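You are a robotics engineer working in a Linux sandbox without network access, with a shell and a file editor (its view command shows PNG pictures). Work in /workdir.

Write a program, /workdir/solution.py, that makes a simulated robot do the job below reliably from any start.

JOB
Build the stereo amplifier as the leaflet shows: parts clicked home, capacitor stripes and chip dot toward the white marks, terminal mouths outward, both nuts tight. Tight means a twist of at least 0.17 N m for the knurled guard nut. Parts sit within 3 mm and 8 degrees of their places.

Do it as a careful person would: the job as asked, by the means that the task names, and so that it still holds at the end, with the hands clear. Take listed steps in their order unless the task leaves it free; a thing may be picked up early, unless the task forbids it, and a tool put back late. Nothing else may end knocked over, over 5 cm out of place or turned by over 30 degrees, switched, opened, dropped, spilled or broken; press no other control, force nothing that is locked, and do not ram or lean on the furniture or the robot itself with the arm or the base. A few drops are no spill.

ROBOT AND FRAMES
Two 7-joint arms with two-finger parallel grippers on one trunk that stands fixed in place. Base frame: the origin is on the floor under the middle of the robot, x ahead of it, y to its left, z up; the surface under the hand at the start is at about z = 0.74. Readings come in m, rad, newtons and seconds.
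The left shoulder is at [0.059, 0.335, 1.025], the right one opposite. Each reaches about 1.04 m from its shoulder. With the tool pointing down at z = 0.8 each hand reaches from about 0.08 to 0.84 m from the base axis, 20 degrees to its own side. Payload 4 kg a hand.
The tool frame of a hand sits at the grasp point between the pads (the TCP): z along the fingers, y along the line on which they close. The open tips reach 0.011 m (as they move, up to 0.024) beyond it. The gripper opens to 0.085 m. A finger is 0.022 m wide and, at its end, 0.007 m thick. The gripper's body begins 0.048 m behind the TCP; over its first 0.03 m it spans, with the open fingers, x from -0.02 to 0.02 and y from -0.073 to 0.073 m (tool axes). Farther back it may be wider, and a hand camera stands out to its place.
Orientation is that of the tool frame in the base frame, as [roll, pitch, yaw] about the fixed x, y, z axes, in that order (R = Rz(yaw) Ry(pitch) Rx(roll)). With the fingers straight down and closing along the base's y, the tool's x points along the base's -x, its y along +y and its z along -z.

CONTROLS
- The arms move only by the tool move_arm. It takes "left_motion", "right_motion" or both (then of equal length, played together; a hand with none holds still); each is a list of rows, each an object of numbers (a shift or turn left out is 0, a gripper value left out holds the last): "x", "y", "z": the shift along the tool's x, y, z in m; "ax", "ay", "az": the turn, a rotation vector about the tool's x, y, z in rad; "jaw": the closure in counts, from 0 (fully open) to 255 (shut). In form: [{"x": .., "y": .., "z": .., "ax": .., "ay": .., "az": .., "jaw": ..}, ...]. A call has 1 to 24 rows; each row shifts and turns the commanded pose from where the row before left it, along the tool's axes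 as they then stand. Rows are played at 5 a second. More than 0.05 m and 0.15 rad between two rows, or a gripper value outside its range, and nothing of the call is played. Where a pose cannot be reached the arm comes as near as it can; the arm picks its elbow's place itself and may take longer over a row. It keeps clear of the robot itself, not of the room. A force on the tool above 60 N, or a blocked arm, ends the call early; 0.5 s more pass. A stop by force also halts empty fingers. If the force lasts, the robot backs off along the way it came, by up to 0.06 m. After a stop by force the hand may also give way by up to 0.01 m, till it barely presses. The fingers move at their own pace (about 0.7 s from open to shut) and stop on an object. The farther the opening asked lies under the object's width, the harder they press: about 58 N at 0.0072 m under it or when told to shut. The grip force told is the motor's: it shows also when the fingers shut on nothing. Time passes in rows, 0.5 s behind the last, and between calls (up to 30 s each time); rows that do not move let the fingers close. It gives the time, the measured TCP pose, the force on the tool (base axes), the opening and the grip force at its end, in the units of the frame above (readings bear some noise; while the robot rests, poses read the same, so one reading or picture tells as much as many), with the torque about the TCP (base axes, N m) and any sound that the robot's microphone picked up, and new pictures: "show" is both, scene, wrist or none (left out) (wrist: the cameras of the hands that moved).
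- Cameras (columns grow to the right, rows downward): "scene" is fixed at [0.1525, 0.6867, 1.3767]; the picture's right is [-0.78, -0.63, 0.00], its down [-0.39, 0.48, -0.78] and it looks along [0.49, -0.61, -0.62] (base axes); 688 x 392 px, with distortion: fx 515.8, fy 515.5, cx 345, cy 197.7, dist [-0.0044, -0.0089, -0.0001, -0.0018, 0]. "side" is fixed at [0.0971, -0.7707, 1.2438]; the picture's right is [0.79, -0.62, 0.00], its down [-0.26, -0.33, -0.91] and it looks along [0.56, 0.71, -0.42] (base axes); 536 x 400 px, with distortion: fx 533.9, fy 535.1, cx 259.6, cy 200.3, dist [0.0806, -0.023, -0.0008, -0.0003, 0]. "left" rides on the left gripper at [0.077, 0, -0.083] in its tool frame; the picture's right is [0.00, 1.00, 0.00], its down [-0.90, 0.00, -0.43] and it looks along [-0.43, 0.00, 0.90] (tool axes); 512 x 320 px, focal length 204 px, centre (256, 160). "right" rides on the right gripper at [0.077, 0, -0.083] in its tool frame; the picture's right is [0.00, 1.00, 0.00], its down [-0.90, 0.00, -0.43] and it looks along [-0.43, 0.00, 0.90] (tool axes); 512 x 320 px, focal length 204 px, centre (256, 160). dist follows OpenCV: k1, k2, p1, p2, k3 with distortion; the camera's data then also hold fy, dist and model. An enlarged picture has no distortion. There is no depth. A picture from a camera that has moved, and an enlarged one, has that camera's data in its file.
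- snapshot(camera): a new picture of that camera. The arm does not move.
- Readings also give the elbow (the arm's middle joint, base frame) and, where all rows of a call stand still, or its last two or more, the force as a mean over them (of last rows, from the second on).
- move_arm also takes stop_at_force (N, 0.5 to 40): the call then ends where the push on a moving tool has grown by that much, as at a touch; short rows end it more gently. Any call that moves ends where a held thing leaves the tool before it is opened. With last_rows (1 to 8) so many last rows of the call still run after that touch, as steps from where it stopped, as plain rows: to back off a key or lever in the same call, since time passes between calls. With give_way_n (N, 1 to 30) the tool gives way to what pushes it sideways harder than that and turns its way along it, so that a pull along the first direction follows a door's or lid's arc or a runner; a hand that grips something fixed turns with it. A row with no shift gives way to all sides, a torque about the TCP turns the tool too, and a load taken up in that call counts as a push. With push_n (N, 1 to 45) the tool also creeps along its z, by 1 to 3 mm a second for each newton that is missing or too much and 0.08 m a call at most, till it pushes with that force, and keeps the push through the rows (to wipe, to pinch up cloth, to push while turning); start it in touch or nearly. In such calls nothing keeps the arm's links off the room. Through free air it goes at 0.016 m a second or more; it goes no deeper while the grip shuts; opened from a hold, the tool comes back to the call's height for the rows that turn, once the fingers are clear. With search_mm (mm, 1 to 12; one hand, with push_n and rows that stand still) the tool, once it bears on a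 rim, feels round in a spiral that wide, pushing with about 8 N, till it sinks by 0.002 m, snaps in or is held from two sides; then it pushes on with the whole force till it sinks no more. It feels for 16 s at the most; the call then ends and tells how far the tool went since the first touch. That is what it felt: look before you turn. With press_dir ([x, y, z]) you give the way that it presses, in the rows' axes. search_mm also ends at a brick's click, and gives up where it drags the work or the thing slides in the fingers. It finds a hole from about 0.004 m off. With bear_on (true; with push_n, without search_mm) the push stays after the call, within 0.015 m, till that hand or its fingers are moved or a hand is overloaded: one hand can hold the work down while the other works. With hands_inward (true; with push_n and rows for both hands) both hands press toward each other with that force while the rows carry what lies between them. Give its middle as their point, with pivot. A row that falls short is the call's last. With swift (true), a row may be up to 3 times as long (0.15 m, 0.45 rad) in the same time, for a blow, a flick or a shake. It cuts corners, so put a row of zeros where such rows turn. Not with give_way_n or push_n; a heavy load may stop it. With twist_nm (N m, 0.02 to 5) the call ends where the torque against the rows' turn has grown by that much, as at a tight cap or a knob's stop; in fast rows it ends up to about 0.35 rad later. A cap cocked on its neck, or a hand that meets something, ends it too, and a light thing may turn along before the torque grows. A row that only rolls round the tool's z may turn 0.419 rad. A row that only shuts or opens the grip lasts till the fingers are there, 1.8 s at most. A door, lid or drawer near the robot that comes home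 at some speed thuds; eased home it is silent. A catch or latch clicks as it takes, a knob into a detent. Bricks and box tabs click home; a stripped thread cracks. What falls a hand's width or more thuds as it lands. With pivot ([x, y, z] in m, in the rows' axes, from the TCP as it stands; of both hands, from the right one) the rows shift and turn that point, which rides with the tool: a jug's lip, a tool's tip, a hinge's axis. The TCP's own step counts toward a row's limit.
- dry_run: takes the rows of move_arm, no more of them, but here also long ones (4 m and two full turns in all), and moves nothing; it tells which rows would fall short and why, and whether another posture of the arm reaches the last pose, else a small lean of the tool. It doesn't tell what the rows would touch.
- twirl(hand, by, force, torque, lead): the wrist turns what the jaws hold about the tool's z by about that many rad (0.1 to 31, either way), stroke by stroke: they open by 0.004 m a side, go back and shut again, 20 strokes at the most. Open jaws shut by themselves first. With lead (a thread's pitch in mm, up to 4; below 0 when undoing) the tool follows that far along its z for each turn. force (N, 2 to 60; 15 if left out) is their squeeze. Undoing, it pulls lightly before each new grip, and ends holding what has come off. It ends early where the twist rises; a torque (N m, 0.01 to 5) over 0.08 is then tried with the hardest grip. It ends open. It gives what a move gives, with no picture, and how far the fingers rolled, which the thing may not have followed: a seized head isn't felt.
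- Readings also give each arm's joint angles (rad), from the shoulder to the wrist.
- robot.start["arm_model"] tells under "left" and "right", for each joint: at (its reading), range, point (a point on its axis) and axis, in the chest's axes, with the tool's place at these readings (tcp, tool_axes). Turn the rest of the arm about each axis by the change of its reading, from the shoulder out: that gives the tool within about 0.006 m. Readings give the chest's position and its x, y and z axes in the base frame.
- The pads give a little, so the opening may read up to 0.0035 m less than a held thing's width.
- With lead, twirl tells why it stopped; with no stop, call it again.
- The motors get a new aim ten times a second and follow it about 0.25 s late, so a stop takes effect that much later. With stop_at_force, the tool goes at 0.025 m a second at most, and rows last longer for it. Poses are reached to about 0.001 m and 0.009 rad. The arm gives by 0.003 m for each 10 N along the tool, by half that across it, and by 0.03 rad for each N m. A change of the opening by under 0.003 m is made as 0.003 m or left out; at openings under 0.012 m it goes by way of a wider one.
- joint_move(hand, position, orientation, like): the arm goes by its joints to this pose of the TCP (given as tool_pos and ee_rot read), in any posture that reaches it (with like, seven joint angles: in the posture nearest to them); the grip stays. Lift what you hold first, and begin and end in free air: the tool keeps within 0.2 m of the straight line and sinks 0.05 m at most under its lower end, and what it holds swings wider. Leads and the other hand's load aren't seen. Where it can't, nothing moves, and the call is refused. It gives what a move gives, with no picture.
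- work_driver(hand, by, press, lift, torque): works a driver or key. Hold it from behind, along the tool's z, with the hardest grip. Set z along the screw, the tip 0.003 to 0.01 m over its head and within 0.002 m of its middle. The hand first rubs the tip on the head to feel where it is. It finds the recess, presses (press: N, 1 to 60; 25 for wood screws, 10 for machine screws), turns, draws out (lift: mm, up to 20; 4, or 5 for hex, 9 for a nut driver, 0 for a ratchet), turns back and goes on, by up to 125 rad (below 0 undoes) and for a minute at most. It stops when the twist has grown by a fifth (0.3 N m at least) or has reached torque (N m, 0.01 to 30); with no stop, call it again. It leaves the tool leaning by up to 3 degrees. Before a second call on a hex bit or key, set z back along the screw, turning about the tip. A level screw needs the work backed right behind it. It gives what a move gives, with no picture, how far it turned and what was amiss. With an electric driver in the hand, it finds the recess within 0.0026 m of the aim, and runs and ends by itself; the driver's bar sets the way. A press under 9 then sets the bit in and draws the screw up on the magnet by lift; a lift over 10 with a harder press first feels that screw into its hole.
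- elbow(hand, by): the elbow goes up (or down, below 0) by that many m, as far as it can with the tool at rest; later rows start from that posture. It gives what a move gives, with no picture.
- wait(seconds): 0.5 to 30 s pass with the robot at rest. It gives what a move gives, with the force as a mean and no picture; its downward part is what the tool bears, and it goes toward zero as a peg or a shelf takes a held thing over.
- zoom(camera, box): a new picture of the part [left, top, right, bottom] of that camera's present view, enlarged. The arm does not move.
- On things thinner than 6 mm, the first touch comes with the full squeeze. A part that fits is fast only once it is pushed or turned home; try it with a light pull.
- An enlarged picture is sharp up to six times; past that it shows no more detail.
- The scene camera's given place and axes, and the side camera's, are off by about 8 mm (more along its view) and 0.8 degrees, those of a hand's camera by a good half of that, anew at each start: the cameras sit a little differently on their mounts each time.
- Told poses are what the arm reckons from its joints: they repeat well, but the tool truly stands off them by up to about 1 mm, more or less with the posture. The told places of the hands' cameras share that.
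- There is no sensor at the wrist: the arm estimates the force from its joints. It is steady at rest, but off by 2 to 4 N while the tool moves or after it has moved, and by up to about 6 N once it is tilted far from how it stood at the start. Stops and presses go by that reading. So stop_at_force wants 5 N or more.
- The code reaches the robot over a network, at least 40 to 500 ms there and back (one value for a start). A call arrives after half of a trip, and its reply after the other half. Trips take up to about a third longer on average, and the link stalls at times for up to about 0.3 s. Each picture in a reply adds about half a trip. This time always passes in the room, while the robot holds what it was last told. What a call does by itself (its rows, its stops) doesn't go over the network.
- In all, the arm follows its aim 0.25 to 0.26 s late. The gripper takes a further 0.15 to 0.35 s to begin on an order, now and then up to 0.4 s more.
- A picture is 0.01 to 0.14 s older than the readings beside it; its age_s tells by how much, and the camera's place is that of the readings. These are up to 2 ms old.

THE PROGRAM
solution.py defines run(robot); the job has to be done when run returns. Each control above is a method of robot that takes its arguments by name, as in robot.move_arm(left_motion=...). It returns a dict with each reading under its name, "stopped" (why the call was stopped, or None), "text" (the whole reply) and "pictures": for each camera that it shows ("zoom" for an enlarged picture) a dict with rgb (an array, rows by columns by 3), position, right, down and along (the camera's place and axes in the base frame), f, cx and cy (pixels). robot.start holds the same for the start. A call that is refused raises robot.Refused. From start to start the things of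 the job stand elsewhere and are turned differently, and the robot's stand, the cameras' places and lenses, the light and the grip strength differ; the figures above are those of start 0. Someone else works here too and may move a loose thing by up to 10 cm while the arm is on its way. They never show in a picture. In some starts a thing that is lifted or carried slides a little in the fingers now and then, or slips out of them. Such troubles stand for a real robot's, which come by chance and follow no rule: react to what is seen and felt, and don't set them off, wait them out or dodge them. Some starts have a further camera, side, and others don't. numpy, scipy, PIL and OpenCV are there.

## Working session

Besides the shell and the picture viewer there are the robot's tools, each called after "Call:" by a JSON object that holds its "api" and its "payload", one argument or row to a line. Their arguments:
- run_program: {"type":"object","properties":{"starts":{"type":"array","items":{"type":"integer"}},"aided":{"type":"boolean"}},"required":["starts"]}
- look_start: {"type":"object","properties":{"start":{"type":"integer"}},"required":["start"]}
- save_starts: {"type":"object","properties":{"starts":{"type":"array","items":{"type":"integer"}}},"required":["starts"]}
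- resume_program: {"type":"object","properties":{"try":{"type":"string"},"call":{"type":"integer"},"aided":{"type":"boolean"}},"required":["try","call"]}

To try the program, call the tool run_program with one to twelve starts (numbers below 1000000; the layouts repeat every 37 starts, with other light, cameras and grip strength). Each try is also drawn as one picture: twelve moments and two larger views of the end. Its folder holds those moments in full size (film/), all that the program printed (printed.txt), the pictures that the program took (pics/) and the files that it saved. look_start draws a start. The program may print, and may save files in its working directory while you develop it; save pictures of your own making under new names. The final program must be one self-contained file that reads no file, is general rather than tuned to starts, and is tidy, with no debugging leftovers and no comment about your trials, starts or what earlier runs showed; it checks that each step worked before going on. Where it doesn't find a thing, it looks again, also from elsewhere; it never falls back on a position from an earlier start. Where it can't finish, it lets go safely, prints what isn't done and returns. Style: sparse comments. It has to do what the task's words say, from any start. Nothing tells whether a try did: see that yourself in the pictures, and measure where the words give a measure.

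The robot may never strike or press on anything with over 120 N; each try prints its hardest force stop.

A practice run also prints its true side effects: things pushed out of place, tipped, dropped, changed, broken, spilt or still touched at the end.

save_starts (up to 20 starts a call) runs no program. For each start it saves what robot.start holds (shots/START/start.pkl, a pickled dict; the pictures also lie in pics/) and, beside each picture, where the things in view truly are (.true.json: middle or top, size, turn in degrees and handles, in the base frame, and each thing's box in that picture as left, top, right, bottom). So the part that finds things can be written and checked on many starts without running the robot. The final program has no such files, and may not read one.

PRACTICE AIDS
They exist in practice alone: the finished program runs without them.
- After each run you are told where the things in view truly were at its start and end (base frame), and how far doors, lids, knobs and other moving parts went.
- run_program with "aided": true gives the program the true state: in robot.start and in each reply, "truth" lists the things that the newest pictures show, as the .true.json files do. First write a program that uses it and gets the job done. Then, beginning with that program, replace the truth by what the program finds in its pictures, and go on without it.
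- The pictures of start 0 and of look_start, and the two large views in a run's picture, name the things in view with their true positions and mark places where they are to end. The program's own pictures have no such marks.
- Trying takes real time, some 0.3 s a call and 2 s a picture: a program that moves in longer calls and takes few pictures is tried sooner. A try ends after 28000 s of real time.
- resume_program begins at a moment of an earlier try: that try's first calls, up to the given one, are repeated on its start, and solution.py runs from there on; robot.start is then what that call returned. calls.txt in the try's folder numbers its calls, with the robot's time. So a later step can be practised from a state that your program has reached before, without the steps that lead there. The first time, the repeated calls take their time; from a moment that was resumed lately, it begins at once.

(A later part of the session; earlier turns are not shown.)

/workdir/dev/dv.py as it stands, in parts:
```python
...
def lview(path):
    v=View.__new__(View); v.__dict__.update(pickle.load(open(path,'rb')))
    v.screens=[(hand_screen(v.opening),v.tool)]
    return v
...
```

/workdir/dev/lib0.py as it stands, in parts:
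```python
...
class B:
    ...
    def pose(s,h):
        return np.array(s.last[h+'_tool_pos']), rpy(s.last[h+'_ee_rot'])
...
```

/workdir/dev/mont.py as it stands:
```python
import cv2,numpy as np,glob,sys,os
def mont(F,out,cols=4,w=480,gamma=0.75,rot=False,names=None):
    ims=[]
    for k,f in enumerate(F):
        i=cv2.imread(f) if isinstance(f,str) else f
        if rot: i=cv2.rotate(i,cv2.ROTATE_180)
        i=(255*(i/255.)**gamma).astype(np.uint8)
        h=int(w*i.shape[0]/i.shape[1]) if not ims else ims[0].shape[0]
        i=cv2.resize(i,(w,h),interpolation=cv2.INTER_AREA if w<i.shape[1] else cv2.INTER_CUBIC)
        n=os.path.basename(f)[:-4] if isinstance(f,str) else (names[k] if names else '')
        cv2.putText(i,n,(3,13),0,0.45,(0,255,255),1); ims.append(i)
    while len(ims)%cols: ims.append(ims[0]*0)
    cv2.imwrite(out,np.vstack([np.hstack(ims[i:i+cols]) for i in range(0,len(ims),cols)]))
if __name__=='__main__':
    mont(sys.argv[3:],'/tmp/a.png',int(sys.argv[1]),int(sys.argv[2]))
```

View /tmp/a.png

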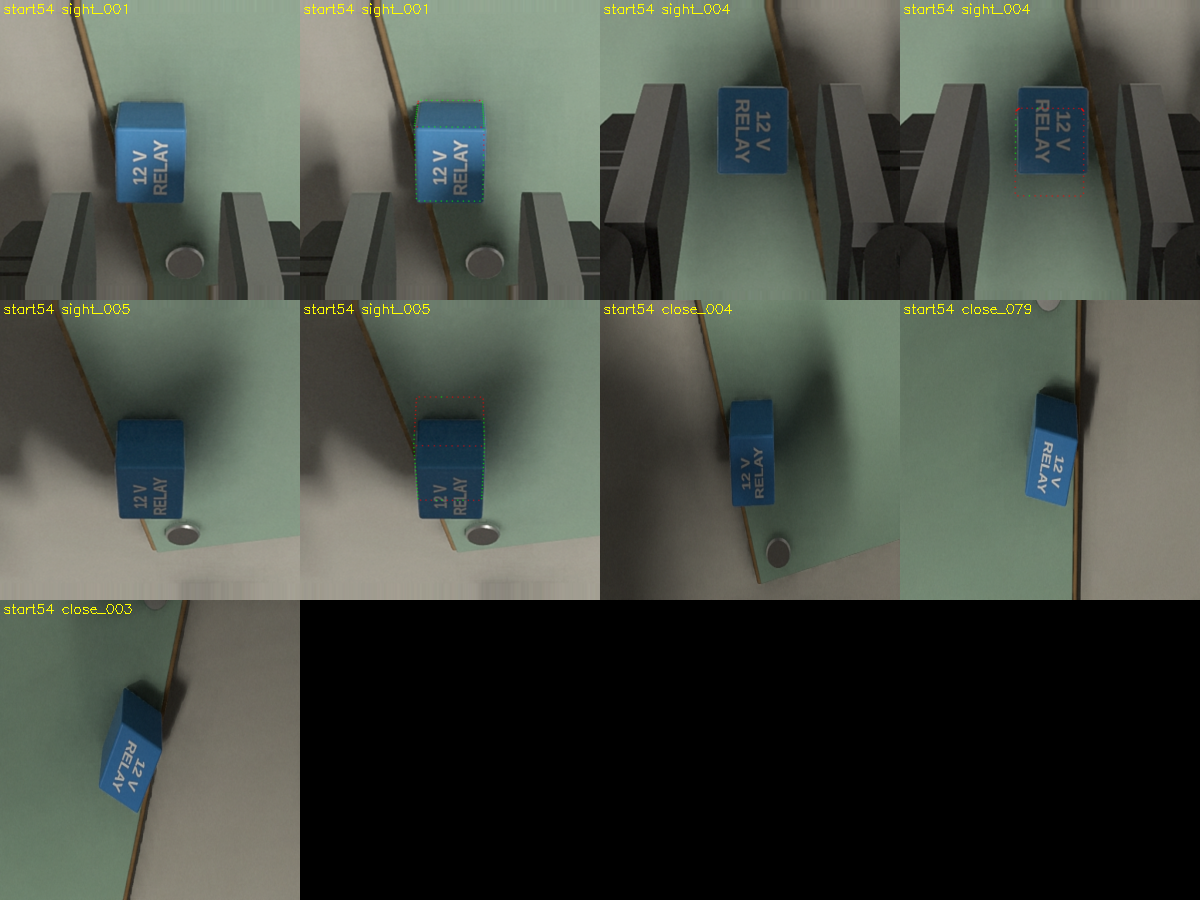

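```bash
cd /workdir/runs/021_start54; ls | head -20; ls pics | head; ls film; cd /workdir/dev; cat > q.py <<'E'
from dv import *
from mont import mont
T=[]
for n in ('sv_028','sv_029','close_003','close_079'):
    v=lview(f'/workdir/runs/021_start54/{n}.pkl'); T.append(cv2.resize(np.ascontiguousarray(v.rgb[...,::-1]),(700,int(700*v.rgb.shape[0]/v.rgb.shape[1]))))
    print(n,v.pose[:3,3],v.pose[:3,2])
cv2.imwrite('/tmp/a.png',np.vstack([np.hstack(T[:2]),np.hstack([t[:min(T[2].shape[0],T[3].shape[0])] for t in T[2:]])]))
E
python3 q.py
```

```text
cal_left_0_001.pkl
cal_left_1_001.pkl
cal_left_2_001.pkl
cal_left_3_001.pkl
cal_right_0_001.pkl
cal_right_1_001.pkl
cal_right_2_001.pkl
cal_right_3_001.pkl
calls.txt
close_001.pkl
close_002.pkl
close_003.pkl
close_004.pkl
close_005.pkl
close_006.pkl
close_007.pkl
close_008.pkl
close_009.pkl
close_010.pkl
close_011.pkl
000_left.json
000_left.png
000_right.json
000_right.png
000_scene.json
000_scene.png
000_side.json
000_side.png
001_left.json
001_left.png
00_0s.png
01_49s.png
02_96s.png
03_179s.png
04_289s.png
05_462s.png
06_674s.png
07_834s.png
08_1032s.png
09_1335s.png
10_1642s.png
11_1928s.png
sv_028 [0.15809254 0.36151417 0.27597977] [-0.1484053   0.13811685 -0.97923419]
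sv_029 [0.25597566 0.2831527  0.27629814] [-0.18938317  0.10267578 -0.9765202 ]
close_003 [0.14707523 0.46684154 0.14042405] [ 0.11374855 -0.42040535 -0.9001781 ]
close_079 [0.16621076 0.4733557  0.14567517] [ 0.00587489 -0.43808938 -0.89891222]
```

View /tmp/a.png

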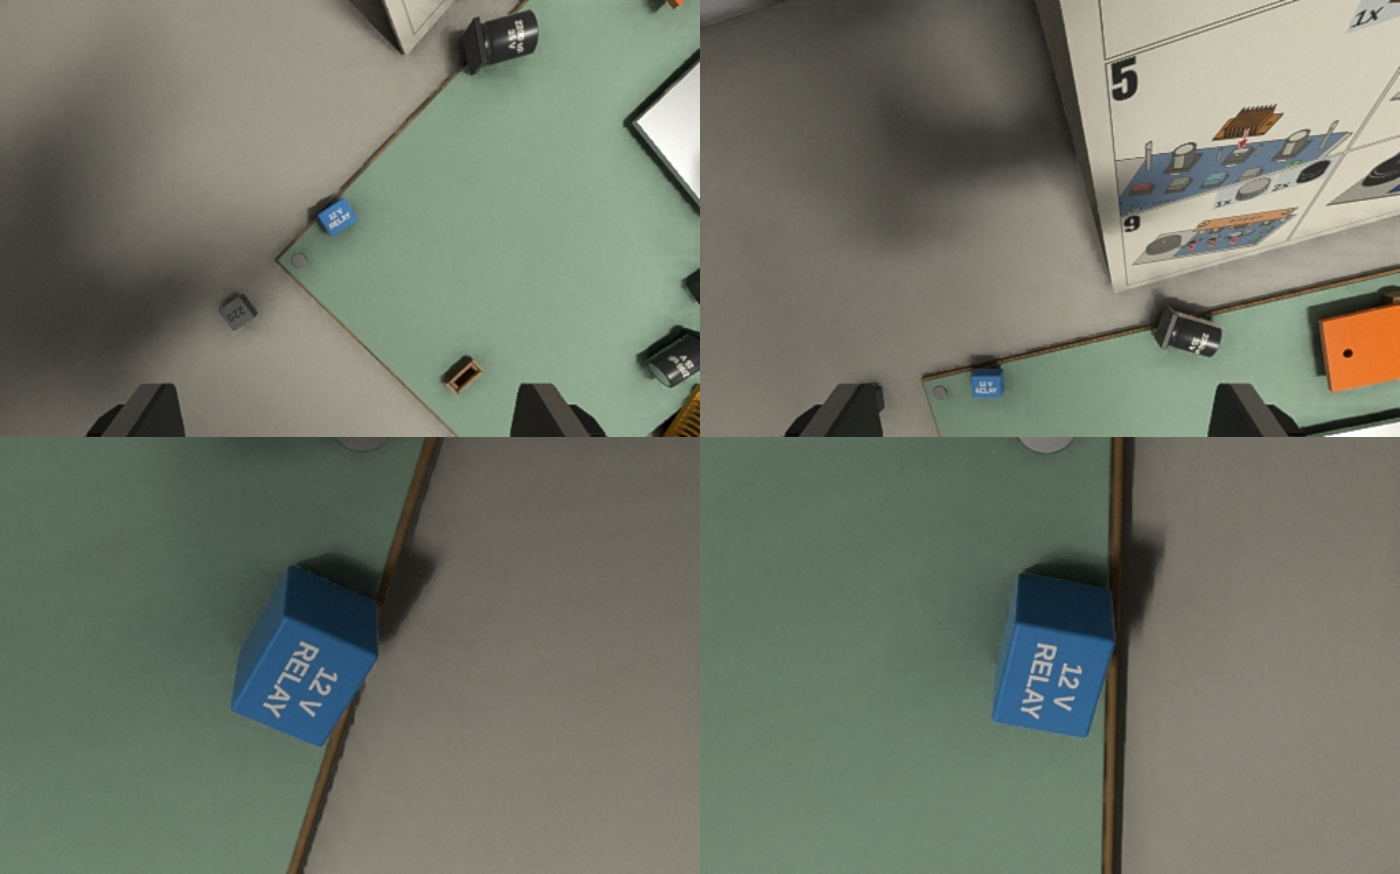

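```bash
cd /workdir/runs/021_start54; grep -n -E "^ *[0-9]+" calls.txt | awk '{ if ($0 ~ / 7[12][0-9]\.| 73[0-2]\./) print }' | cut -c1-260 | head -40; head -3 calls.txt | cut -c1-200; cat /workdir/dev/t_log.py | head -60
```

```text
481:481 712.5 s move_arm
482:482 713.6 s wait
483:483 713.8 s zoom
484:484 714.2 s dry_run
485:485 717.8 s move_arm
486:486 719.0 s wait
487:487 719.2 s zoom
488:488 719.6 s dry_run
489:489 724.8 s move_arm
490:490 725.0 s dry_run
491:491 727.9 s move_arm
492:492 729.0 s wait
493:493 729.2 s zoom
494:494 729.6 s dry_run
495:495 732.6 s move_arm
1 0.1 s snapshot
2 0.4 s snapshot
3 0.7 s dry_run


import pickle, time, collections, traceback, resource
np.set_printoptions(precision=1, suppress=True, linewidth=220)
_n = collections.Counter(); _t0 = time.time(); _calls = [0]
def log(*a):
    with open('log.txt', 'a') as f: print(f'[{time.time()-_t0:.0f}]', *(f'{x:.2f}' if isinstance(x, float) else x for x in a), file=f)
def _vd(v): return {k: x for k, x in v.__dict__.items() if k in ('rgb','f','centre','size','told','pose','hand','opening','tool','held','name')}
def keep(v, n):
    _n[n] += 1; n = f'{n}_{_n[n]:03d}'
    pickle.dump(_vd(v), open(n + '.pkl', 'wb')); return n
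def extra(reply):
    return ' | '.join(l for l in reply['text'].split('\n') if not re.match(r'\s*(left_|right_|time_s|chest|(left|right) joints allow)', l))[:400].replace('the force on the tool changed by as much as was asked; the commanded pose now lies on the row\'s line, as far along as the tool got', 'touch')
def checkpoint(w, name):
    d = dict(things=[{**t.__dict__, 'kind': t.kind.name} for t in w.things if t.kind], leaflet=w.leaflet, board=w.board, clutter=np.packbits(w.clutter), active=w.active.hand,
             references=[(s, _vd(v)) for s, v in w.references] if name == 'p0' else None,
             arms=[{k: v for k, v in a.__dict__.items() if k not in ('robot', 'reply')} for a in w.arms])
    pickle.dump(d, open(name + '.ck', 'wb')); log('CKPT', name, 'time', w.active.reply['time_s'], 'cpu', time.process_time(), 'MB', resource.getrusage(0).ru_maxrss // 1024)
def restore(robot, path):
    d = pickle.load(open(path, 'rb')); w = Assembly.__new__(Assembly); w.robot = robot; w.arms = []
    for s in d['arms']:
        a = Arm.__new__(Arm); a.__dict__.update(s); a.robot = robot; w.arms.append(a)
    w.active = w.arms[HANDS.index(d['active'])]; w.leaflet = d['leaflet']; w.board = d['board']; w.bench = bare_bench(w.leaflet); w.wary = w.jolted = False
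    w.cleared = np.zeros(Relief.SIZE, np.uint8); w.clutter = np.unpackbits(d['clutter'])[:Relief.SIZE.prod()].reshape(Relief.SIZE); w.note_clutter(NOTHING)
    w.things, w.references, w.shunned, w.doubts, w.errand, w.thing = [], [], [], [], None, None
    for s, vd in pickle.load(open(re.sub(r'p\d+\.ck', 'p0.ck', path), 'rb'))['references']:
        v = View.__new__(View); v.__dict__.update(vd); v.screens = [(hand_screen(v.opening), v.tool)]; w.references.append((s, v))
    for s in d['things']:
        t = Thing(None); t.__dict__.update(s); t.kind = [k for k in KIT if k.name == s['kind']][0]; w.things.append(t)
    for a in w.arms: a.rest()
    return w
def build(w, skip=0, stop=99):
    todo = [(k, p) for k in KIT for p in k.places]
    for n, (kind, place) in list(enumerate(todo))[skip:stop]:
        w.build_in(kind, place); checkpoint(w, f'p{n + 1}')
def finish(w):
    log('DOUBTS', w.doubts); print('doubts', w.doubts); w.clear_off(); log('END')
```

```bash
cd /workdir; cat src/d_bench.py
```

```text
# ---------------------------------------------------------------- what stands on the bench

class Relief:
    """The heights of things on a grid of 1 mm, to keep the hands clear of them."""
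    CORNER, SIZE = np.array([-0.48, -0.85]), np.array([900, 1750])

    def __init__(self, heights=None):
        self.heights = np.full(self.SIZE, TABLE, np.float32) if heights is None else heights.copy()
        self.grown = {}

    def cells(self, points):
        return np.clip(np.rint((points[..., :2] - self.CORNER) / MM), 0, self.SIZE - 1).astype(np.int32)

    def cover(self, points):
        outline = cv2.convexHull(self.cells(points)[:, ::-1].copy())
        x, y, width, depth = cv2.boundingRect(outline)
        mask = cv2.fillConvexPoly(np.zeros((depth, width), np.uint8), outline - [x, y], 1) > 0
        patch = self.heights[y:y + depth, x:x + width]
        patch[mask] = np.maximum(patch[mask], points[:, 2].max())
        self.grown = {}

    def add(self, shape, pose=HERE):
        for corners in shape.corners:
            self.cover(apply(pose, corners))
        return self

    def height(self, points, margin=0):
        """The highest thing within margin (mm) of each point."""
        if margin not in self.grown:
            self.grown[margin] = cv2.dilate(self.heights, disc(margin) if margin < 5 else np.ones((2 * margin + 1,) * 2))
        cells = self.cells(points)
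        return self.grown[margin][cells[..., 0], cells[..., 1]]

    def room(self, points, margin):
        return (points[..., 2] - self.height(points, margin)).min(-1, initial=1)

    def admits(self, R, spots, opening):
        """At which of the spots the hand may stand, so turned, with its fingers close to things."""
        fingers, body = (points @ R.T for points in hand_points(round(opening / MM)))
        free = np.ones(len(spots), bool)
        for points, margin, room in ((fingers[np.argsort(fingers[:, 2])[:8]], 1, 1.1), (fingers, 1, 1.1), (body, 9, 4)):
            if free.any():
                points = points[points[:, 2] + spots[free, 2].min() < self.highest(spots[0], points) + room * MM]
                free[free] = self.room(spots[free, None] + points, margin) > room * MM
        return free

    def highest(self, spot, points):
        (x0, y0), (x1, y1) = self.cells(spot + np.array([points.min(0) - 0.06, points.max(0) + 0.06]))
        return self.heights[x0:x1 + 1:2, y0:y1 + 1:2].max()

    def passes(self, poses, opening, load=NOTHING):
        """Whether the hand and its load keep well away from things."""
        fingers, body = hand_points(round(opening / MM))
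        return self.room(apply(poses, np.vstack([fingers[::3], body, load])), 14) > 12 * MM

    def lets_see(self, point, eyes):
        rays = point + (eyes[:, None] - point) * np.linspace(0.05, 1, 40)[:, None]
        return self.room(rays, 3) > -1 * MM


def bare_bench(leaflet):
    relief = Relief().add(MAT_SHAPE).add(HOLDERS)
    for x in np.arange(0, 180, 0.7):
        z = min(x / 150, 1) * 258 + 5
        relief.cover(apply(leaflet, np.array([[x - 2, -215, z], [x - 2, 215, z]]) * MM))
    relief.cover(np.array([[x, y, 1.0] for x in (WALL, 1) for y in (-1, 1)]))
    return relief


def grounded(kind, pose):
    """A measured pose, made level where it nearly is, and by how much it then floats over the table or the mat."""
    up = max(FACES, key=lambda face: face @ pose[2, :3])
    if not kind.folds and abs(pose[2, 2]) < 0.5:
        up = unit(pose[2, :3] * [1, 1, 0])
    if angle(up, pose[2, :3]) < 3.5 * DEG:
        R = turn_onto(pose[:3, :3] @ up, EZ) @ pose[:3, :3]
        pose = frame(R, apply(pose, kind.shape.middle) - R @ kind.shape.middle)
    lowest = apply(pose, kind.shape.hull)[:, 2].min()
    float_by = min((lowest - level - 0.15 * MM for level in (TABLE, MAT)), key=abs)
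    return pose, float_by * (abs(float_by) < 3.5 * MM)


class Thing:
    """Something on the bench. kind and pose are None till it is recognised; place is set once it is built in."""

    def __init__(self, spot, outline=None, doubt=0.0):
        self.spot, self.outline, self.doubt = spot, outline, doubt
        self.kind = self.pose = self.place = None
        self.error, self.marks_seen = 0.0, True

    def see(self, kind, pose):
        self.kind, (self.pose, self.error) = kind, grounded(kind, pose)
        self.spot = apply(self.pose, kind.shape.middle)
        return self

    @property
    def true_pose(self):
        """The pose without the error that the arm makes in the height of the bench."""
        return shifted(self.pose, -EZ * self.error)

    def add_to(self, relief):
        if self.kind:
            relief.add(self.kind.shape, self.true_pose)
        else:
            relief.cover(np.c_[self.outline, np.full(len(self.outline), self.spot[2] + 0.04)])
```

```bash
cd /workdir; grep -n -E "MAT|HOLDERS|TABLE" src/b_shapes.py | head; sed -n '/^MAT_SHAPE/,/^$/p;/^HOLDERS/,/^$/p' src/b_shapes.py; cat src/i_grasps.py
```

```text
64:TABLE, MAT = -28 * MM, -20 * MM
99:        shape.prism(outline, MAT / MM, top, "grey", traced="")
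105:HOLDERS = blocks((oblong(56, 11, 135, 106), -8), (oblong(56, 11, 135, -14), -8), (oblong(12, 27, 35, 381), -8),
118:MAT_SHAPE = Shape().prism(oblong(270, 738, 40, 46), TABLE / MM, MAT / MM, "mat").finish(4)
HOLDERS = blocks((oblong(56, 11, 135, 106), -8), (oblong(56, 11, 135, -14), -8), (oblong(12, 27, 35, 381), -8),
                 *((circle(2.2, 114, y, 8), -7) for y in (-170, -230, -290)), (circle(5, 163, 403, 8), -19.5))

MAT_SHAPE = Shape().prism(oblong(270, 738, 40, 46), TABLE / MM, MAT / MM, "mat").finish(4)
WALL, SHELF = 0.375, 0.56



# ---------------------------------------------------------------- how to hold a part

SLACK = 7 * MM
Grasps = namedtuple("Grasps", "turns widths spots costs")
Move = namedtuple("Move", "cost arm grasp hold width start end")


@functools.lru_cache(None)
def grasps_of(kind):
    """Ways to hold a kind: the tool's turns in the part's frame, and for each some places of the TCP with their costs."""
    rows = []
    for side, tilt in itertools.product(kind.sides, np.arange(0, 360, 10) * DEG):
        size, closing = np.r_[side.section, side.top - side.bottom], np.eye(3)[side.axis]
        middle = EZ * (side.top + side.bottom) / 2
        patch = np.stack(np.meshgrid(*(np.linspace(-s, s, int(s / 0.4) + 1) for s in size * (1 - closing) / 2)), -1).reshape(-1, 3)
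        ahead = turn(closing * tilt) @ (EX if side.axis == 2 else -EZ)
        across = np.cross(closing, ahead)
        x, z = patch @ across, patch @ ahead
        steps = np.arange(-8, 9) * max(1.5, np.ptp(x) / 16) if kind.folds or abs(ahead[2]) < 0.999 else np.zeros(17)
        offset, depth = (a.ravel() for a in np.meshgrid(steps, z.min() + np.arange(3, 24) * (1 if np.ptp(z) > 14 else 0.7)))
        inset = np.minimum(FINGER / MM - np.abs(x - offset[:, None]), depth[:, None] - z)
        touch = np.clip(inset, 0, 1)
        touch /= touch.sum(1, keepdims=True) + 1e-9
        spread = np.sqrt(np.maximum(touch @ (x * x + z * z) - (touch @ x) ** 2 - (touch @ z) ** 2, 1e-3))
        tips = middle + offset[:, None] * across + depth[:, None] * ahead
        costs = (7 / spread + 5 / inset.max(1).clip(0.01, 8) + 0.04 * np.abs(touch @ x - offset) + 0.03 * np.abs(touch @ x)
                 + 0.05 * np.maximum(depth - z.min() - 14, 0))
        lowest = tips[:, 2] - FINGER / MM * abs(across[2]) - 38 * max(ahead[2], 0)
        costs[(costs > 11) | (lowest < side.floor) | (depth - (kind.shape.hull / MM - middle).dot(ahead).min() > 36)] = np.inf
        width = size[side.axis] * MM
        for sense in (1, -1):
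            rows.append((np.c_[sense * across, sense * closing, ahead], width, tips * MM - ahead * tip_depth(width), costs))
    return Grasps(*(np.array(column) for column in zip(*rows)))


class Stand:
    """What it costs each arm to use each grasp on a part that stands in one of some poses.

    shunned lists arms with the tool poses in which they had trouble.
    """

    def __init__(self, arms, kind, poses, relief, shunned, lean=65 * DEG, lean_cost=1.0):
        grasps = self.grasps = grasps_of(kind)
        self.arms, self.poses = arms, poses
        self.costs = np.full((len(arms), *grasps.costs.shape), np.inf, np.float32)
        self.choice = np.zeros(self.costs.shape, np.uint8)
        for k, pose in enumerate(poses):
            tools = pose @ frame(grasps.turns, grasps.spots.mean(1))
            leans, skews = np.arccos(-tools[:, 2, 2].clip(-1, 1)), np.abs(tools[:, 2, 1])
            strains = np.array([np.maximum(arm.strain(tools), arm.strain(shifted(tools, EZ * 0.05))) for arm in arms])
            efforts = 5 * np.maximum(strains - 0.3, 0) ** 2 + 0.3 * strains + lean_cost * leans ** 2 + 2 * skews
            for arm, tool in shunned:
                near = np.linalg.norm(tools[:, :3, 3] - tool[:3, 3], axis=1) < 0.035
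                efforts[arms.index(arm)] += 2.5 * near * ((tools[:, :3, :3] * tool[:3, :3]).sum((1, 2)) > 2.8)
            efforts[(strains > 0.92) | (leans > lean + 0.01) | (skews > 0.6)] = np.inf
            for g in np.flatnonzero(np.isfinite(efforts).any(0)):
                worth = np.isfinite(grasps.costs[g]) & (efforts[:, g, None] < self.costs[:, g]).any(0)
                worth[worth] = relief.admits(tools[g, :3, :3], apply(pose, grasps.spots[g, worth]), grasps.widths[g] + SLACK)
                better = worth & (efforts[:, g, None] < self.costs[:, g])
                self.costs[:, g] = np.where(better, efforts[:, g, None], self.costs[:, g])
                self.choice[:, g][better] = k
        self.usable = np.isfinite(self.costs).any((0, 2))

    def move_to(self, other):
        """The best way to take the part from here to there."""
        shared = np.flatnonzero(self.usable & other.usable)
        if not len(shared):
            return Move(np.inf, *[None] * 6)
        costs = self.costs[:, shared] + other.costs[:, shared] + self.grasps.costs[shared]
        a, g, m = np.unravel_index(costs.argmin(), costs.shape)
        cost, g = costs[a, g, m], shared[g]
        return Move(cost, self.arms[a], (a, g), frame(self.grasps.turns[g], self.grasps.spots[g, m]), self.grasps.widths[g],
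                    self.poses[self.choice[a, g, m]], other.poses[other.choice[a, g, m]])


def views_of(kind, pose):
    """The poses that tell the same of a part; a round one is first spun till its x is level."""
    if not kind.folds:
        pose = pose @ frame(spin(np.arctan2(-pose[2, 0], pose[2, 1])))
        return pose @ kind.twins[::2 if abs(pose[2, 2]) > 0.8 else 12]
    return pose @ kind.twins


def resting(kind, R, spot):
    return frame(R, spot - [*(R @ kind.shape.middle)[:2], (kind.shape.hull @ R[2]).min()])


def free_spots(arms, relief, near):
    """Level places with room round them to put a part down on, the best first."""
    x, y = np.meshgrid(np.arange(-0.26, 0.13, 0.01), np.arange(-0.42, 0.45, 0.01), indexing="ij")
    spots = np.stack([x, y, 0 * x], -1).reshape(-1, 3)
    spots[:, 2] = relief.height(spots)
    ring = heading(np.arange(16) * np.pi / 8, np.full(16, np.pi / 2)).T
    level = (np.abs(relief.height(spots[:, None] + 0.035 * ring) - spots[:, 2:]).max(1) < MM) & (spots[:, 2] < MAT + MM)
    spots = spots[level & (relief.height(spots, 30) < spots[:, 2] + MM)]
    crowding = sum(np.mean(relief.height(spots[:, None] + r * ring, 14) > spots[:, 2:] + 0.01, 1) for r in (0.05, 0.075, 0.1))
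    spans = np.array([np.abs(np.linalg.norm((spots - arm.shoulder)[:, :2], axis=1) - 0.53) for arm in arms])
    costs = 1.5 * crowding + 8 * spans.min(0) + 5 * spans.max(0) + np.linalg.norm(spots - near, axis=1)
    while np.isfinite(costs).any():
        spot = spots[costs.argmin()]
        costs[np.linalg.norm(spots - spot, axis=1) < 0.09] = np.inf
        yield spot


def plan(arms, kind, pose, place, relief, shunned):
    """The next move toward the place, if any, and whether it ends there or on the bench, for a new grasp."""
    detour = 3.5
    here = Stand(arms, kind, views_of(kind, pose), relief, shunned)
    there = Stand(arms, kind, views_of(kind, lifted(place, kind.short)), relief, shunned, kind.lean, 3.0)
    direct = here.move_to(there)
    best, total = direct, direct.cost
    rests = kind.turns(kind.ups, 30 * DEG) if here.usable.any() and there.usable.any() else []
    for k, spot in enumerate(free_spots(arms, relief, pose[:3, 3]) if rests else ()):
        if total < 2 * grasps_of(kind).costs.min() + detour + 2 + 6 * k or k > 3:
            break
        stages = [Stand(arms, kind, views_of(kind, resting(kind, R, spot)), relief, shunned) for R in rests]
        onward = np.array([stage.move_to(there).cost for stage in stages])
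        moves = [here.move_to(stage) for stage in stages]
        for stage, move, rest in zip(stages, moves, onward):
            if np.isfinite(move.cost) and not np.isfinite(rest):
                rest = detour + min([stage.move_to(stages[j]).cost + onward[j] for j in np.argsort(onward)[:12]])
            if move.cost + detour + rest < total:
                best, total = move, move.cost + detour + rest
    return (best if np.isfinite(total) else None), best is direct


def pressing_poses(arms, top, relief, shift=0 * EZ):
    """Arms, and poses in which their shut finger tips touch the top of a part and can go on by the shift; the best first."""
    corners = np.c_[oblong(22, 14) * MM, np.full(4, tip_depth(SHUT))] @ np.swapaxes(FINE_ATTITUDES, 1, 2)
    lowest = corners[..., 2:] < corners[..., 2:].min(1, keepdims=True) + 0.5 * MM
    poses = frame(FINE_ATTITUDES, top - (corners * lowest).sum(1) / lowest.sum(1))
    options = []
    for arm in arms:
        strain = np.maximum(arm.strain(poses), arm.strain(shifted(poses, shift)))
        costs = strain.clip(0.3) + 4 * np.arccos(-poses[:, 2, 2].clip(-1, 1)) + 0.05 * np.abs(arm.posture(poses)[2] - arm.joints[6])
        options += [(costs[k] + 0.2 * (arm is not arms[0]), arm, poses[k]) for k in np.flatnonzero(strain < 0.9)]
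    for _, arm, pose in sorted(options, key=lambda option: option[0]):
        if relief.admits(pose[:3, :3], pose[:3, 3] - EZ * 2 * MM + np.outer((0, 0.5, 1), shift), SHUT).all():
            yield arm, pose


def ways_out(kind, pose, relief):
    """Shifts that take a part into the open and toward the board without meeting anything, the best first."""
    hull, ring = apply(pose, kind.shape.hull), heading(np.arange(24) * np.pi / 12, np.full(24, np.pi / 2)).T

    def cost(shift):
        met = (relief.height(hull + shift * np.linspace(0.2, 1, 8)[:, None, None]) > hull[:, 2] + MM).mean()
        round_it = relief.height(hull.mean(0) + shift + ring * np.array([0.025, 0.045, 0.07])[:, None, None])
        return met + np.clip(round_it - hull[:, 2].min(), 0, 0.03).mean() + 0.04 * np.linalg.norm(hull.mean(0) + shift + 0.1 * EX)

    return sorted([*ring * 0.04, *ring[::2] * 0.07], key=cost)
```

```bash
cd /workdir; cat src/h_workshop.py
```

```text
# ---------------------------------------------------------------- looking about

def attitudes(leans, ways):
    """Turns of the tool: straight down, and leaning by some degrees in so many ways."""
    leans = [np.eye(3)] + [turn(heading(2 * np.pi * k / ways) * lean * DEG) for lean in leans for k in range(ways)]
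    return np.array([lean @ spin(yaw * DEG) @ DOWN for lean in leans for yaw in range(0, 360, 15)])


ATTITUDES, FINE_ATTITUDES = attitudes((14, 28, 42), 8), attitudes((14, 28, 42, 54), 24)
SLANTS = [EZ] + [heading(a * DEG, 22 * DEG) for a in (180, 90, 270)]


class Workshop:
    """Both arms and what they know of the bench, in the board's frame."""

    def __init__(self, robot):
        self.robot = robot
        self.arms = [Arm(robot, hand) for hand in HANDS]
        self.active = None
        self.board, self.leaflet = HERE, frame(p=[0.2, 0.046, TABLE])
        self.bench = bare_bench(self.leaflet)
        self.clutter, self.cleared = np.zeros((2, *Relief.SIZE), np.uint8)
        self.things, self.references = [], []
        self.wary, self.jolted = True, False

    def relief(self, without=(), bare=False):
        """What the hands must keep clear of; while the bench isn't known, they keep high."""
        relief = Relief(np.maximum(self.bench.heights, 0.09) if self.wary and not bare else self.bench.heights)
        relief.add(CHASSIS, self.board).add(BOARD, self.board)
        for thing in self.things:
            if thing not in without:
                thing.add_to(relief)
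        return relief

    def park(self, arm):
        if arm.twist() > 1:
            arm.unwind(self.relief())
        arm.withdraw((0.27, 0.22, -0.02), self.relief())

    def take_turn(self, arm):
        """One arm works at a time; the other waits aside."""
        if self.active is not arm:
            self.park(self.arms[arm is self.arms[0]])
            self.active = arm

    def look(self, point, distance, width, dislike, arms=None, sights=(0, 17, 34)):
        """A picture of the point. dislike rates directions from the point to the camera."""
        relief, options = self.relief(), []
        screens = self.relief([t for t in self.things if not t.kind or np.linalg.norm(t.spot - point) < 0.025], bare=True)
        for sight, arm in itertools.product(sights, arms or self.arms):
            back = ATTITUDES @ heading(0, np.pi - sight * DEG)
            poses = frame(ATTITUDES, point + back * distance - ATTITUDES @ CAMERA[:3, 3])
            strain = arm.strain(poses)
            hidden = ~screens.lets_see(point, point + back * distance)
            cost = (dislike(back) + 6 * np.maximum(strain - 0.25, 0) + 1.5 * np.arccos(-ATTITUDES[:, 2, 2].clip(-1, 1))
                    + 0.25 * np.abs(arm.posture(poses)[2] - arm.joints[6]) + 1.5 * (arm is not self.active) + 12 * hidden)
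            options += [(cost[k], arm, poses[k]) for k in np.flatnonzero(strain < 0.9)]
        failures = 0
        for _, arm, pose in sorted(options, key=lambda option: option[0]):
            if relief.passes(pose, WIDE):
                self.take_turn(arm)
                try:
                    arm.travel(pose, relief, opening=WIDE)
                except OutOfReach:
                    failures += 1
                    if failures < 6:
                        continue
                    raise
                arm.rest()
                return arm.photo(point, width)
        raise OutOfReach("no place to look from")

    def look_down(self, point, slant=EZ, distance=0.3, width=0.44):
        return self.look(point, distance, width, lambda back: -25 * back @ slant + 20 * (back @ slant < 0.77), sights=(14,))

    def find_board(self):
        """Sets both arms' frames roughly on the board."""
        level = 0.74 - TABLE
        for attempt in range(4):
            views = [arm.photo() for arm in self.arms]
            patches = [blue_patch(view, level) for view in views]
            found = [pose for pose, sides in patches if np.abs(sides / MM - BOARD_SIZE).max() < 30]
            if found:
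                for arm in self.arms:
                    arm.agree(frame(p=-np.mean(found, 0)[:3, 3]))
                return views
            for arm in self.arms:
                spot = [0.42 + 0.05 * attempt, arm.side * (0.16 + 0.06 * attempt), 1.05]
                arm.follow(line(arm.aim, frame(DOWN, spot)))
        raise Stuck("the board isn't to be seen")

    def calibrate(self, arm):
        """Finds how the camera sits on the hand, and sets the arm's frame on the board."""
        self.take_turn(arm)
        arm.grip(0.04)
        arm.rest()
        finger_view = arm.photo(apply(arm.tool, [0, 0, 0.003]), 0.095)
        fingers = fit_fingers(finger_view, arm.camera)
        arm.mount = inverse(finger_view.told) @ finger_view.tool @ inverse(fingers.pose) @ finger_view.pose
        sightings = []
        for yaw, x, y in ((0, 0, 35), (0, 0, -35), (90, 0, 0), (180, 0, 0), (45, 0, 0), (135, 0, 0), (20, -20, 0)):
            around = heading(np.pi + arm.side * yaw * DEG, 17 * DEG)
            spot = np.array([x, y, 0]) * MM
            view = self.look(spot, 0.27, 0.42 if 40 < yaw < 140 else 0.36, lambda back: -150 * back @ around, [arm], (17,))
            seen = fit_board(view, sightings[-1][1].pose if sightings else blue_patch(view, 0)[0])
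            log('cal', arm.hand, yaw, seen.support); keep(view, f'cal_{arm.hand}_{len(sightings)}')
            if seen.support > 0.6:
                sightings.append((view, seen))
            if len(sightings) == 4:
                arm.mount, board, misses = solve_mount(sightings, finger_view, fingers, arm.mount)
                log('mount', fingers.support, gap(HERE, arm.mount) / np.repeat([MM, DEG], 3), 'board', gap(HERE, board) / np.repeat([MM, DEG], 3), misses.round(1))
                keep(finger_view, f'fin_{arm.hand}')
                return arm.agree(inverse(board))
        raise Trouble(f"the {arm.hand} camera couldn't be set on the board")

    def note_fixtures(self, views):
        """Finds the leaflet in the first views, and keeps pictures of the bare chassis."""
        seen = fit_leaflet(views)
        log('leaflet', seen.support, gap(HERE, seen.pose) / np.repeat([MM, DEG], 3))
        if seen.support > 0.5:
            self.leaflet = seen.pose
            self.bench = bare_bench(self.leaflet)
        spots = np.array([[0.04, -0.01, 0], [0.04, 0.11, 0]])
        self.references = [(spot, self.look_down(spot)) for spot in spots]
        for _, view in self.references: keep(view, 'ref')

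    def find_board_again(self):
        built = [thing for thing in self.things if thing.place is not None]
        for slant in SLANTS:
            self.wary = True
            guess, sides = blue_patch(self.look_down(self.board[:3, 3], slant, 0.34, 0.56), 0)
            guess = guess @ frame(p=EX * (BOARD_SIZE[0] * MM - sides[0]) / 2)  # the guard plate may hide its far side
            view = self.look_down(guess[:3, 3], slant, 0.27, 0.38)
            view.screens += [(thing.kind.shape, guess @ thing.place) for thing in built]
            seen = fit_board(view, guess)
            log('REFIND', keep(view, 'refind'), sides * 1e3, seen.support, gap(HERE, guess) / np.repeat([MM, DEG], 3), gap(HERE, seen.pose) / np.repeat([MM, DEG], 3))
            if seen.support > 0.55:
                board = frame(turn_onto(seen.pose[:3, 2], EZ) @ seen.pose[:3, :3], seen.pose[:3, 3] * [1, 1, 0])
                if np.abs(apply(board, BOARD_RIM.hull) - apply(self.board, BOARD_RIM.hull)).max() > 1.5 * MM:
                    self.board = board
                for thing in built:
                    thing.see(thing.kind, self.board @ thing.place)
                self.wary = self.jolted = False
                return
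        raise Stuck("the board isn't to be found again")

    def parts(self):
        parts = [(t.kind.shape, t.pose) for t in self.things if t.kind]
        return parts + [(shape, lifted(pose, -0.017)) for shape, pose in parts if shape.radius > 0.1]

    def known(self):
        return [(HOLDERS, HERE), (CHASSIS, self.board), (BOARD, self.board), (LEAFLET, self.leaflet), *self.parts()]

    def survey(self, slant, near=None):
        """Looks over the bench from above, or only near a point; gives the pictures."""
        x, y = np.meshgrid(np.arange(-0.3, 0.35, 0.01), np.arange(-0.52, 0.6, 0.01), indexing="ij")
        cells, views = np.stack([x, y, 0 * x + MAT + 0.006], -1), []
        unseen = np.abs((x - 0.01) / 0.33) ** 2.5 + np.abs((y - 0.03) / 0.53) ** 2.5 < 1
        if near is not None:
            unseen = np.hypot(x - near[0], y - near[1]) < 0.13
        for side in (y < 0, y >= 0)[::1 if self.active is self.arms[1] else -1]:
            while True:
                unseen &= self.relief(bare=True).height(cells, 8) < MAT + MM
                gain = cv2.GaussianBlur((unseen & side).astype(np.float32), (0, 0), 6, borderType=cv2.BORDER_CONSTANT)
                nearby = np.linalg.norm(cells - self.active.tool[:3, 3], axis=2)
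                i, j = np.unravel_index((gain * (unseen & side) / (0.6 + nearby)).argmax(), gain.shape)
                if gain[i, j] < 0.02 or not unseen[i, j]:
                    break
                unseen[max(i - 2, 0):i + 3, max(j - 2, 0):j + 3] = False
                with contextlib.suppress(OutOfReach):
                    views.append(self.look_down(cells[i, j], slant))
                    log('sv', cells[i, j], float(gain[i, j]), keep(views[-1], 'sv'))
                    self.note_patches(views[-1], odd_patches(views[-1], self.known()))
                    unseen[unseen] = ~views[-1].shows(cells[unseen], 14, self.known())
        self.wary = False
        return views

    def search_chassis(self):
        """Takes the first pictures of the chassis again, to see what has come to lie on it."""
        for spot, before in self.references:
            arm = self.arms[HANDS.index(before.hand)]
            self.take_turn(arm)
            with contextlib.suppress(OutOfReach):
                arm.travel(self.board @ before.tool, self.relief(), opening=WIDE)
                arm.rest()
                view = arm.photo(apply(self.board, spot), 0.44)
                for patch in changed_patches(view, before, self.board, self.parts()):
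                    log('changed', keep(view, 'again') if 0 else '', patch.points.mean(0) * 1e3, patch.width, patch.length, float(patch.tint))
                    self.note_thing(patch, 2.6 - 4 * min(patch.tint, 0.4) + (patch.width < 13))
                keep(view, 'again')

    def note_patches(self, view, patches):
        for patch in patches:
            spot = patch.points.mean(0)
            if patch.width > 65 and patch.tint > 0.3 or patch.cut and abs(spot[1] - 0.04) > 0.485 and patch.length > 60:
                self.note_clutter(patch.points)
            else:
                self.note_thing(patch, patch.cut + 2 * (patch.width < 19) + angle(view.pose[:3, 3] - spot, EZ))

    def note_thing(self, patch, doubt):
        thing = Thing(patch.points.mean(0), cv2.convexHull(patch.points[:, :2].astype(np.float32))[:, 0], doubt)
        twins = [t for t in self.things if not t.kind and np.linalg.norm((t.spot - thing.spot)[:2]) < 0.02]
        if patch.length < 120 and all(doubt < twin.doubt for twin in twins):
            self.things = [t for t in self.things if t not in twins] + [thing]

    def look_closely(self, point, earlier, width=0.115):
        """A slanting close view, from another side than the earlier ones."""
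        sides = [unit((view.pose[:3, 3] - point)[:2]) for view in earlier]

        def dislike(back):
            alike = sum(3 * np.maximum(unit(back[:, :2]) @ side + 0.4, 0) ** 2 for side in sides)
            return ((np.arccos(back[:, 2]) - 36 * DEG) / (11 * DEG)) ** 2 + alike

        return self.look(point, 0.2, width, dislike)

    def note_clutter(self, points, there=True):
        """Large things such as cloths are taken for steep heaps. Where a part has been recognised there is none."""
        cells = self.bench.cells(points)
        if there:
            self.clutter[cells[:, 0], cells[:, 1]] = 1
            self.clutter = cv2.morphologyEx(self.clutter, cv2.MORPH_CLOSE, np.ones((9, 9)))
        else:
            self.cleared |= cv2.dilate(cv2.fillConvexPoly(0 * self.cleared, cv2.convexHull(cells[:, ::-1].copy()), 1), disc(13))
        if there or (self.clutter & self.cleared).any():
            self.clutter &= 1 - self.cleared
            depth = cv2.distanceTransform(cv2.morphologyEx(self.clutter, cv2.MORPH_OPEN, np.ones((13, 13))), cv2.DIST_L2, 3) * MM
            heap = np.where(depth > 0, TABLE + np.minimum(0.025 + 2 * depth, 0.115), TABLE)
            self.bench = Relief(np.maximum(bare_bench(self.leaflet).heights, heap).astype(np.float32))

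    def missing(self):
        return [kind for kind in KIT if sum(thing.kind is kind for thing in self.things) < len(kind.places)]

    def loose(self, kinds=KIT):
        return [thing for thing in self.things if thing.kind in kinds and thing.place is None]

    def screens(self, near, without=None):
        """The board, the chassis and the parts that may hide something near a point."""
        parts = [t for t in self.things if t.kind and t is not without and np.linalg.norm(t.spot - near) < 0.13]
        return [(BOARD, self.board), (CHASSIS, self.board)] + [(t.kind.shape, t.pose) for t in parts]

    def guesses(self, views, spot, tilted, earlier=()):
        ground = bare_bench(self.leaflet).add(CHASSIS, self.board).add(BOARD, self.board)
        for thing in self.things:
            if thing.place is not None:
                thing.add_to(ground)
        kinds = [kind for kind in self.missing() if kind is not PLATE]
        found = recognise(views, spot, floors_round(spot, ground), kinds, tilted, self.screens(spot), earlier)
        spots = np.array([thing.spot for thing in self.things if thing.kind] + [EZ])
        return [g for g in found if np.linalg.norm(spots - apply(g.pose, g.kind.shape.middle), axis=1).min() > 0.01]

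    def examine(self, thing):
        """Looks at a thing from several sides; it stays on the list only if it is a missing part."""
        views, guesses, spot = [], [], thing.spot
        try:
            while len(views) < 4:
                views.append(self.look_closely(spot, views))
                guesses = self.guesses(views, spot, False, guesses[:1])
                if len(views) > 1 and not (guesses and convincing(guesses[0])):
                    guesses = sorted(guesses + self.guesses(views, spot, True), key=lambda guess: -guess.merit)
                best = guesses[0] if guesses else Guess(None, None, 0, -1)
                log('exam', spot * 1e3, keep(views[-1], 'close'), best.kind and best.kind.name, best.support, best.merit, guesses and lead(guesses))
                if len(views) > 1 and convincing(best) and lead(guesses, len(views) < 4) > (15, 10, 4)[len(views) - 2]:
                    self.note_clutter(apply(best.pose, best.kind.shape.hull), False)
                    thing.marks_seen = lead(guesses) > 4
                    return thing.see(best.kind, best.pose)
                if len(views) > 1 and best.merit < (0, 15, 15)[len(views) - 2]:
                    break
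                if convincing(best):
                    spot = apply(best.pose, best.kind.shape.middle)
        except OutOfReach:
            pass
        self.things.remove(thing)

    def look_again(self, thing):
        """Examines the spot where a lost part was last seen."""
        self.things.append(Thing(thing.spot, apply(thing.pose, thing.kind.shape.hull)[:, :2]))
        self.examine(self.things[-1])

    def examine_all(self, done):
        """Examines things, the likeliest and nearest first, till no part is missing; done collects their spots."""
        while set(self.missing()) - {PLATE} and not all(thing.kind for thing in self.things):
            spots = np.array([thing.spot for thing in self.things if thing.kind] + [EZ])
            thing = min((thing for thing in self.things if not thing.kind),
                        key=lambda t: max(t.doubt, 0.9) + 1.5 * np.linalg.norm(t.spot - self.active.tool[:3, 3])
                        + 4 * (np.linalg.norm((spots - t.spot)[:, :2], axis=1).min() < 0.03))
            if any(np.linalg.norm(thing.spot - spot) < 0.008 for spot in done):
                self.things.remove(thing)
            else:
                done.append(thing.spot)
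                self.examine(thing)
        self.things = [thing for thing in self.things if thing.kind]

    def find_plate(self, slant, near):
        """The guard plate is too long for a close look. It comes on rails behind the board."""
        spots = [(0.135, 0.046), (0.05, 0.3), (0.05, -0.22), (-0.17, 0.2), (-0.17, -0.12)] if near is None else [near[:2]]
        for spot in spots:
            with contextlib.suppress(OutOfReach):
                pose, sides = orange_patch(self.look_down(np.r_[spot, -0.01], slant, 0.33, 0.6), -0.01)
                log('orange', pose[:3, 3] * 1e3, sides * 1e3)
                if sides[1] > 0.13:
                    across = pose[:3, 0] * np.sign(pose[0, 0] or 1)
                    views = [self.look_down(pose[:3, 3], unit(EZ - lean * across), 0.28, 0.4) for lean in (-0.1, 0.55)]
                    seen = fit_plate(views)
                    log('plate', seen.support, gap(HERE, seen.pose) / np.repeat([MM, DEG], 3), [keep(view, 'plate') for view in views])
                    if seen.support > 0.6:
                        return self.things.append(Thing(None).see(PLATE, seen.pose))

    def gather(self, kinds, slants, near=None):
        """Searches till no part of these kinds is missing; all over the bench, or only near a point."""
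        for slant in slants:
            if PLATE in kinds and PLATE in self.missing():
                self.find_plate(slant, near)
            if not set(kinds) & set(self.missing()) - {PLATE}:
                continue
            log('search', [k.name for k in self.missing()], near)
            first, done = self.wary, []
            views = self.survey(slant, near)
            self.examine_all(done)
            by_chassis = near is None or np.linalg.norm(near - apply(self.board, CHASSIS.middle)) < 0.3
            if set(kinds) & set(self.missing()) and by_chassis and not first:
                self.search_chassis()
                self.examine_all(done)
            if self.missing():
                for view in views:
                    self.note_patches(view, odd_patches(view, self.known()))
                self.examine_all(done)
```

```bash
cd /workdir; grep -h " mount " runs/0{18,19,20,21}*/log.txt | cut -c1-95 | awk '{$1="";print}' | sort -k2 -n | head -30
```

```text
 mount 0.73 [ 1.5 0.3 10.8 -0.3 0.2 -0.1] board [ 6.6 1.5 -12.4 0. 0.1 0.1] [-0
 mount 0.93 [ 3.9 -0.5 -2.5 -0.5 -0.6 0.4] board [ 1.4 -1.6 -1. -0.1 -0. -0.5] [-0.4 -1.
 mount 0.94 [ 0.9 -0.4 -6.8 0.4 -0.1 -0.1] board [-0.9 -5.7 -1.3 -0.1 0.1 0. ] [ 0.4 0.
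 mount 0.94 [ 1.4 1.8 -1.5 0.1 -0.5 -0.4] board [ 3.7 -0.8 -1.9 0.1 0.2 -0.1] [-0. -0.
 mount 0.94 [ 2.9 2.5 -4.4 0.6 -0.3 -0.1] board [ 6.2 -4.4 -1.1 0.1 -0. 0.2] [ 0.5 0.
 mount 0.94 [ 3.4 -2.3 -1.6 0.2 -0.4 -0.2] board [ 3.8 -3.1 -0.3 -0.1 0. -0.2] [-0.1 -0.
 mount 0.94 [ 5.8 -3.7 -5.2 0.3 -0.1 -0.1] board [-2.4 1.4 -2.1 0.1 -0. 0.2] [ 1.1 0.
 mount 0.94 [-0.8 -5.3 1.8 0.6 -0.1 -0.1] board [-2.9 5.7 -1. 0.1 0.1 0. ] [ 0.2 0.
 mount 0.95 [ 0.5 5.7 -5. 1. -0. -0.1] board [-5.8 1.9 -1.5 0.1 -0.2 0. ] [ 0. 0.
 mount 0.95 [ 0.7 -2.9 -2.2 -0.4 -0.2 0.1] board [ 0.2 -1.3 -1.2 -0.1 -0.1 0. ] [-0.3 0.
 mount 0.95 [ 2.4 1.8 -0.7 0.4 0.3 0.1] board [-0.4 -0.9 -1.5 -0. -0. -0.1] [ 0.5 -0.
 mount 0.95 [ 3. -3.2 3.4 0.1 -0.2 0. ] board [-4.2 -2.3 -1. 0. -0. 0. ] [-1.4 0.
 mount 0.95 [ 4.5 0. 2.2 0.3 -0.4 -0.2] board [ 0.4 -2.5 -1.5 -0. 0.1 -0.1] [-0.5 0.
 mount 0.95 [-0.5 3.8 -4.2 0.4 0.4 0.1] board [ 2.2 5.7 -0. 0.2 -0. 0. ] [-0.4 0.
 mount 0.95 [-3.9 1.8 -1.5 -0. -0.5 0. ] board [ 4.9 -8.6 -1.2 -0.2 0. -0.4] [ 0.3 0.
 mount 0.95 [1.6 1.4 2.1 0.3 0.1 0. ] board [-2.4 1.4 -1.5 0.1 -0. 0. ] [-0.3 -0. 0.7
 mount 0.96 [ 0.9 0.7 3.8 0.8 -0.1 -0.7] board [ 2.4 -2.1 -1.3 0.1 0.1 0.1] [ 0.2 -0.
 mount 0.96 [ 1.5 -1.1 3.6 0. -0. 0.2] board [ 2.2 4.5 -1.1 0. -0. 0.1] [-0.4 1.
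 mount 0.96 [ 1.7 -1.1 3.6 0.1 -0.1 0.3] board [ 2.2 4.3 -1.2 0. -0. -0.1] [ 0. 0.
 mount 0.96 [ 2.8 4.2 2.8 -0. -0.2 -0. ] board [ 5.5 2.2 -1.1 -0.1 -0.1 -0. ] [ 0.5 -0.
 mount 0.96 [ 3.2 0.4 -1.3 0.2 -0.1 0. ] board [ 1.2 -3.8 -1.2 0.1 0.1 -0. ] [ 0.1 -0.
 mount 0.96 [ 4.8 -3.2 -2. -0.4 -0.1 0.2] board [ 4.1 6. -0.7 -0.1 0.1 0. ] [-0.6 0.
 mount 0.96 [-0.1 -1.1 7.1 0.3 -0.4 0.4] board [ 0. 0.3 -0.8 -0. -0. 0.1] [-0.2 0.
 mount 0.96 [-0.2 2.1 -5.2 -0.2 -0.7 -0.3] board [ 5.9 -5.2 -1.2 -0. 0. -0. ] [-0.3 1.
 mount 0.96 [-0.7 -2.5 3.5 0.3 -0.1 -0.1] board [ 0.4 0.4 -1.2 0. 0.1 0. ] [ 0.1 0.
 mount 0.96 [-0.7 5.2 3.6 0.4 0.4 -0.1] board [ 6.2 2. -1. -0. 0.1 0.1] [ 0.2 0.
 mount 0.96 [-1.1 0.5 3.6 0.2 0.1 -0.2] board [-2.6 -5.1 -0.7 -0.1 -0.1 0. ] [ 0.1 0.
 mount 0.96 [-1.2 0.5 3.6 0.2 0.1 -0.3] board [-2.7 -5.1 -0.6 -0.1 -0.1 0.1] [-0.1 0.
 mount 0.96 [-1.4 1. -0.7 0.4 0.4 -0. ] board [-0.7 2.6 -1.3 0. 0.1 0. ] [ 0.3 -1.
 mount 0.96 [-1.5 -3.8 0.3 0. -0.2 0. ] board [-1.6 1.3 -1.7 0. -0.1 -0.1] [ 0.2 0.
```

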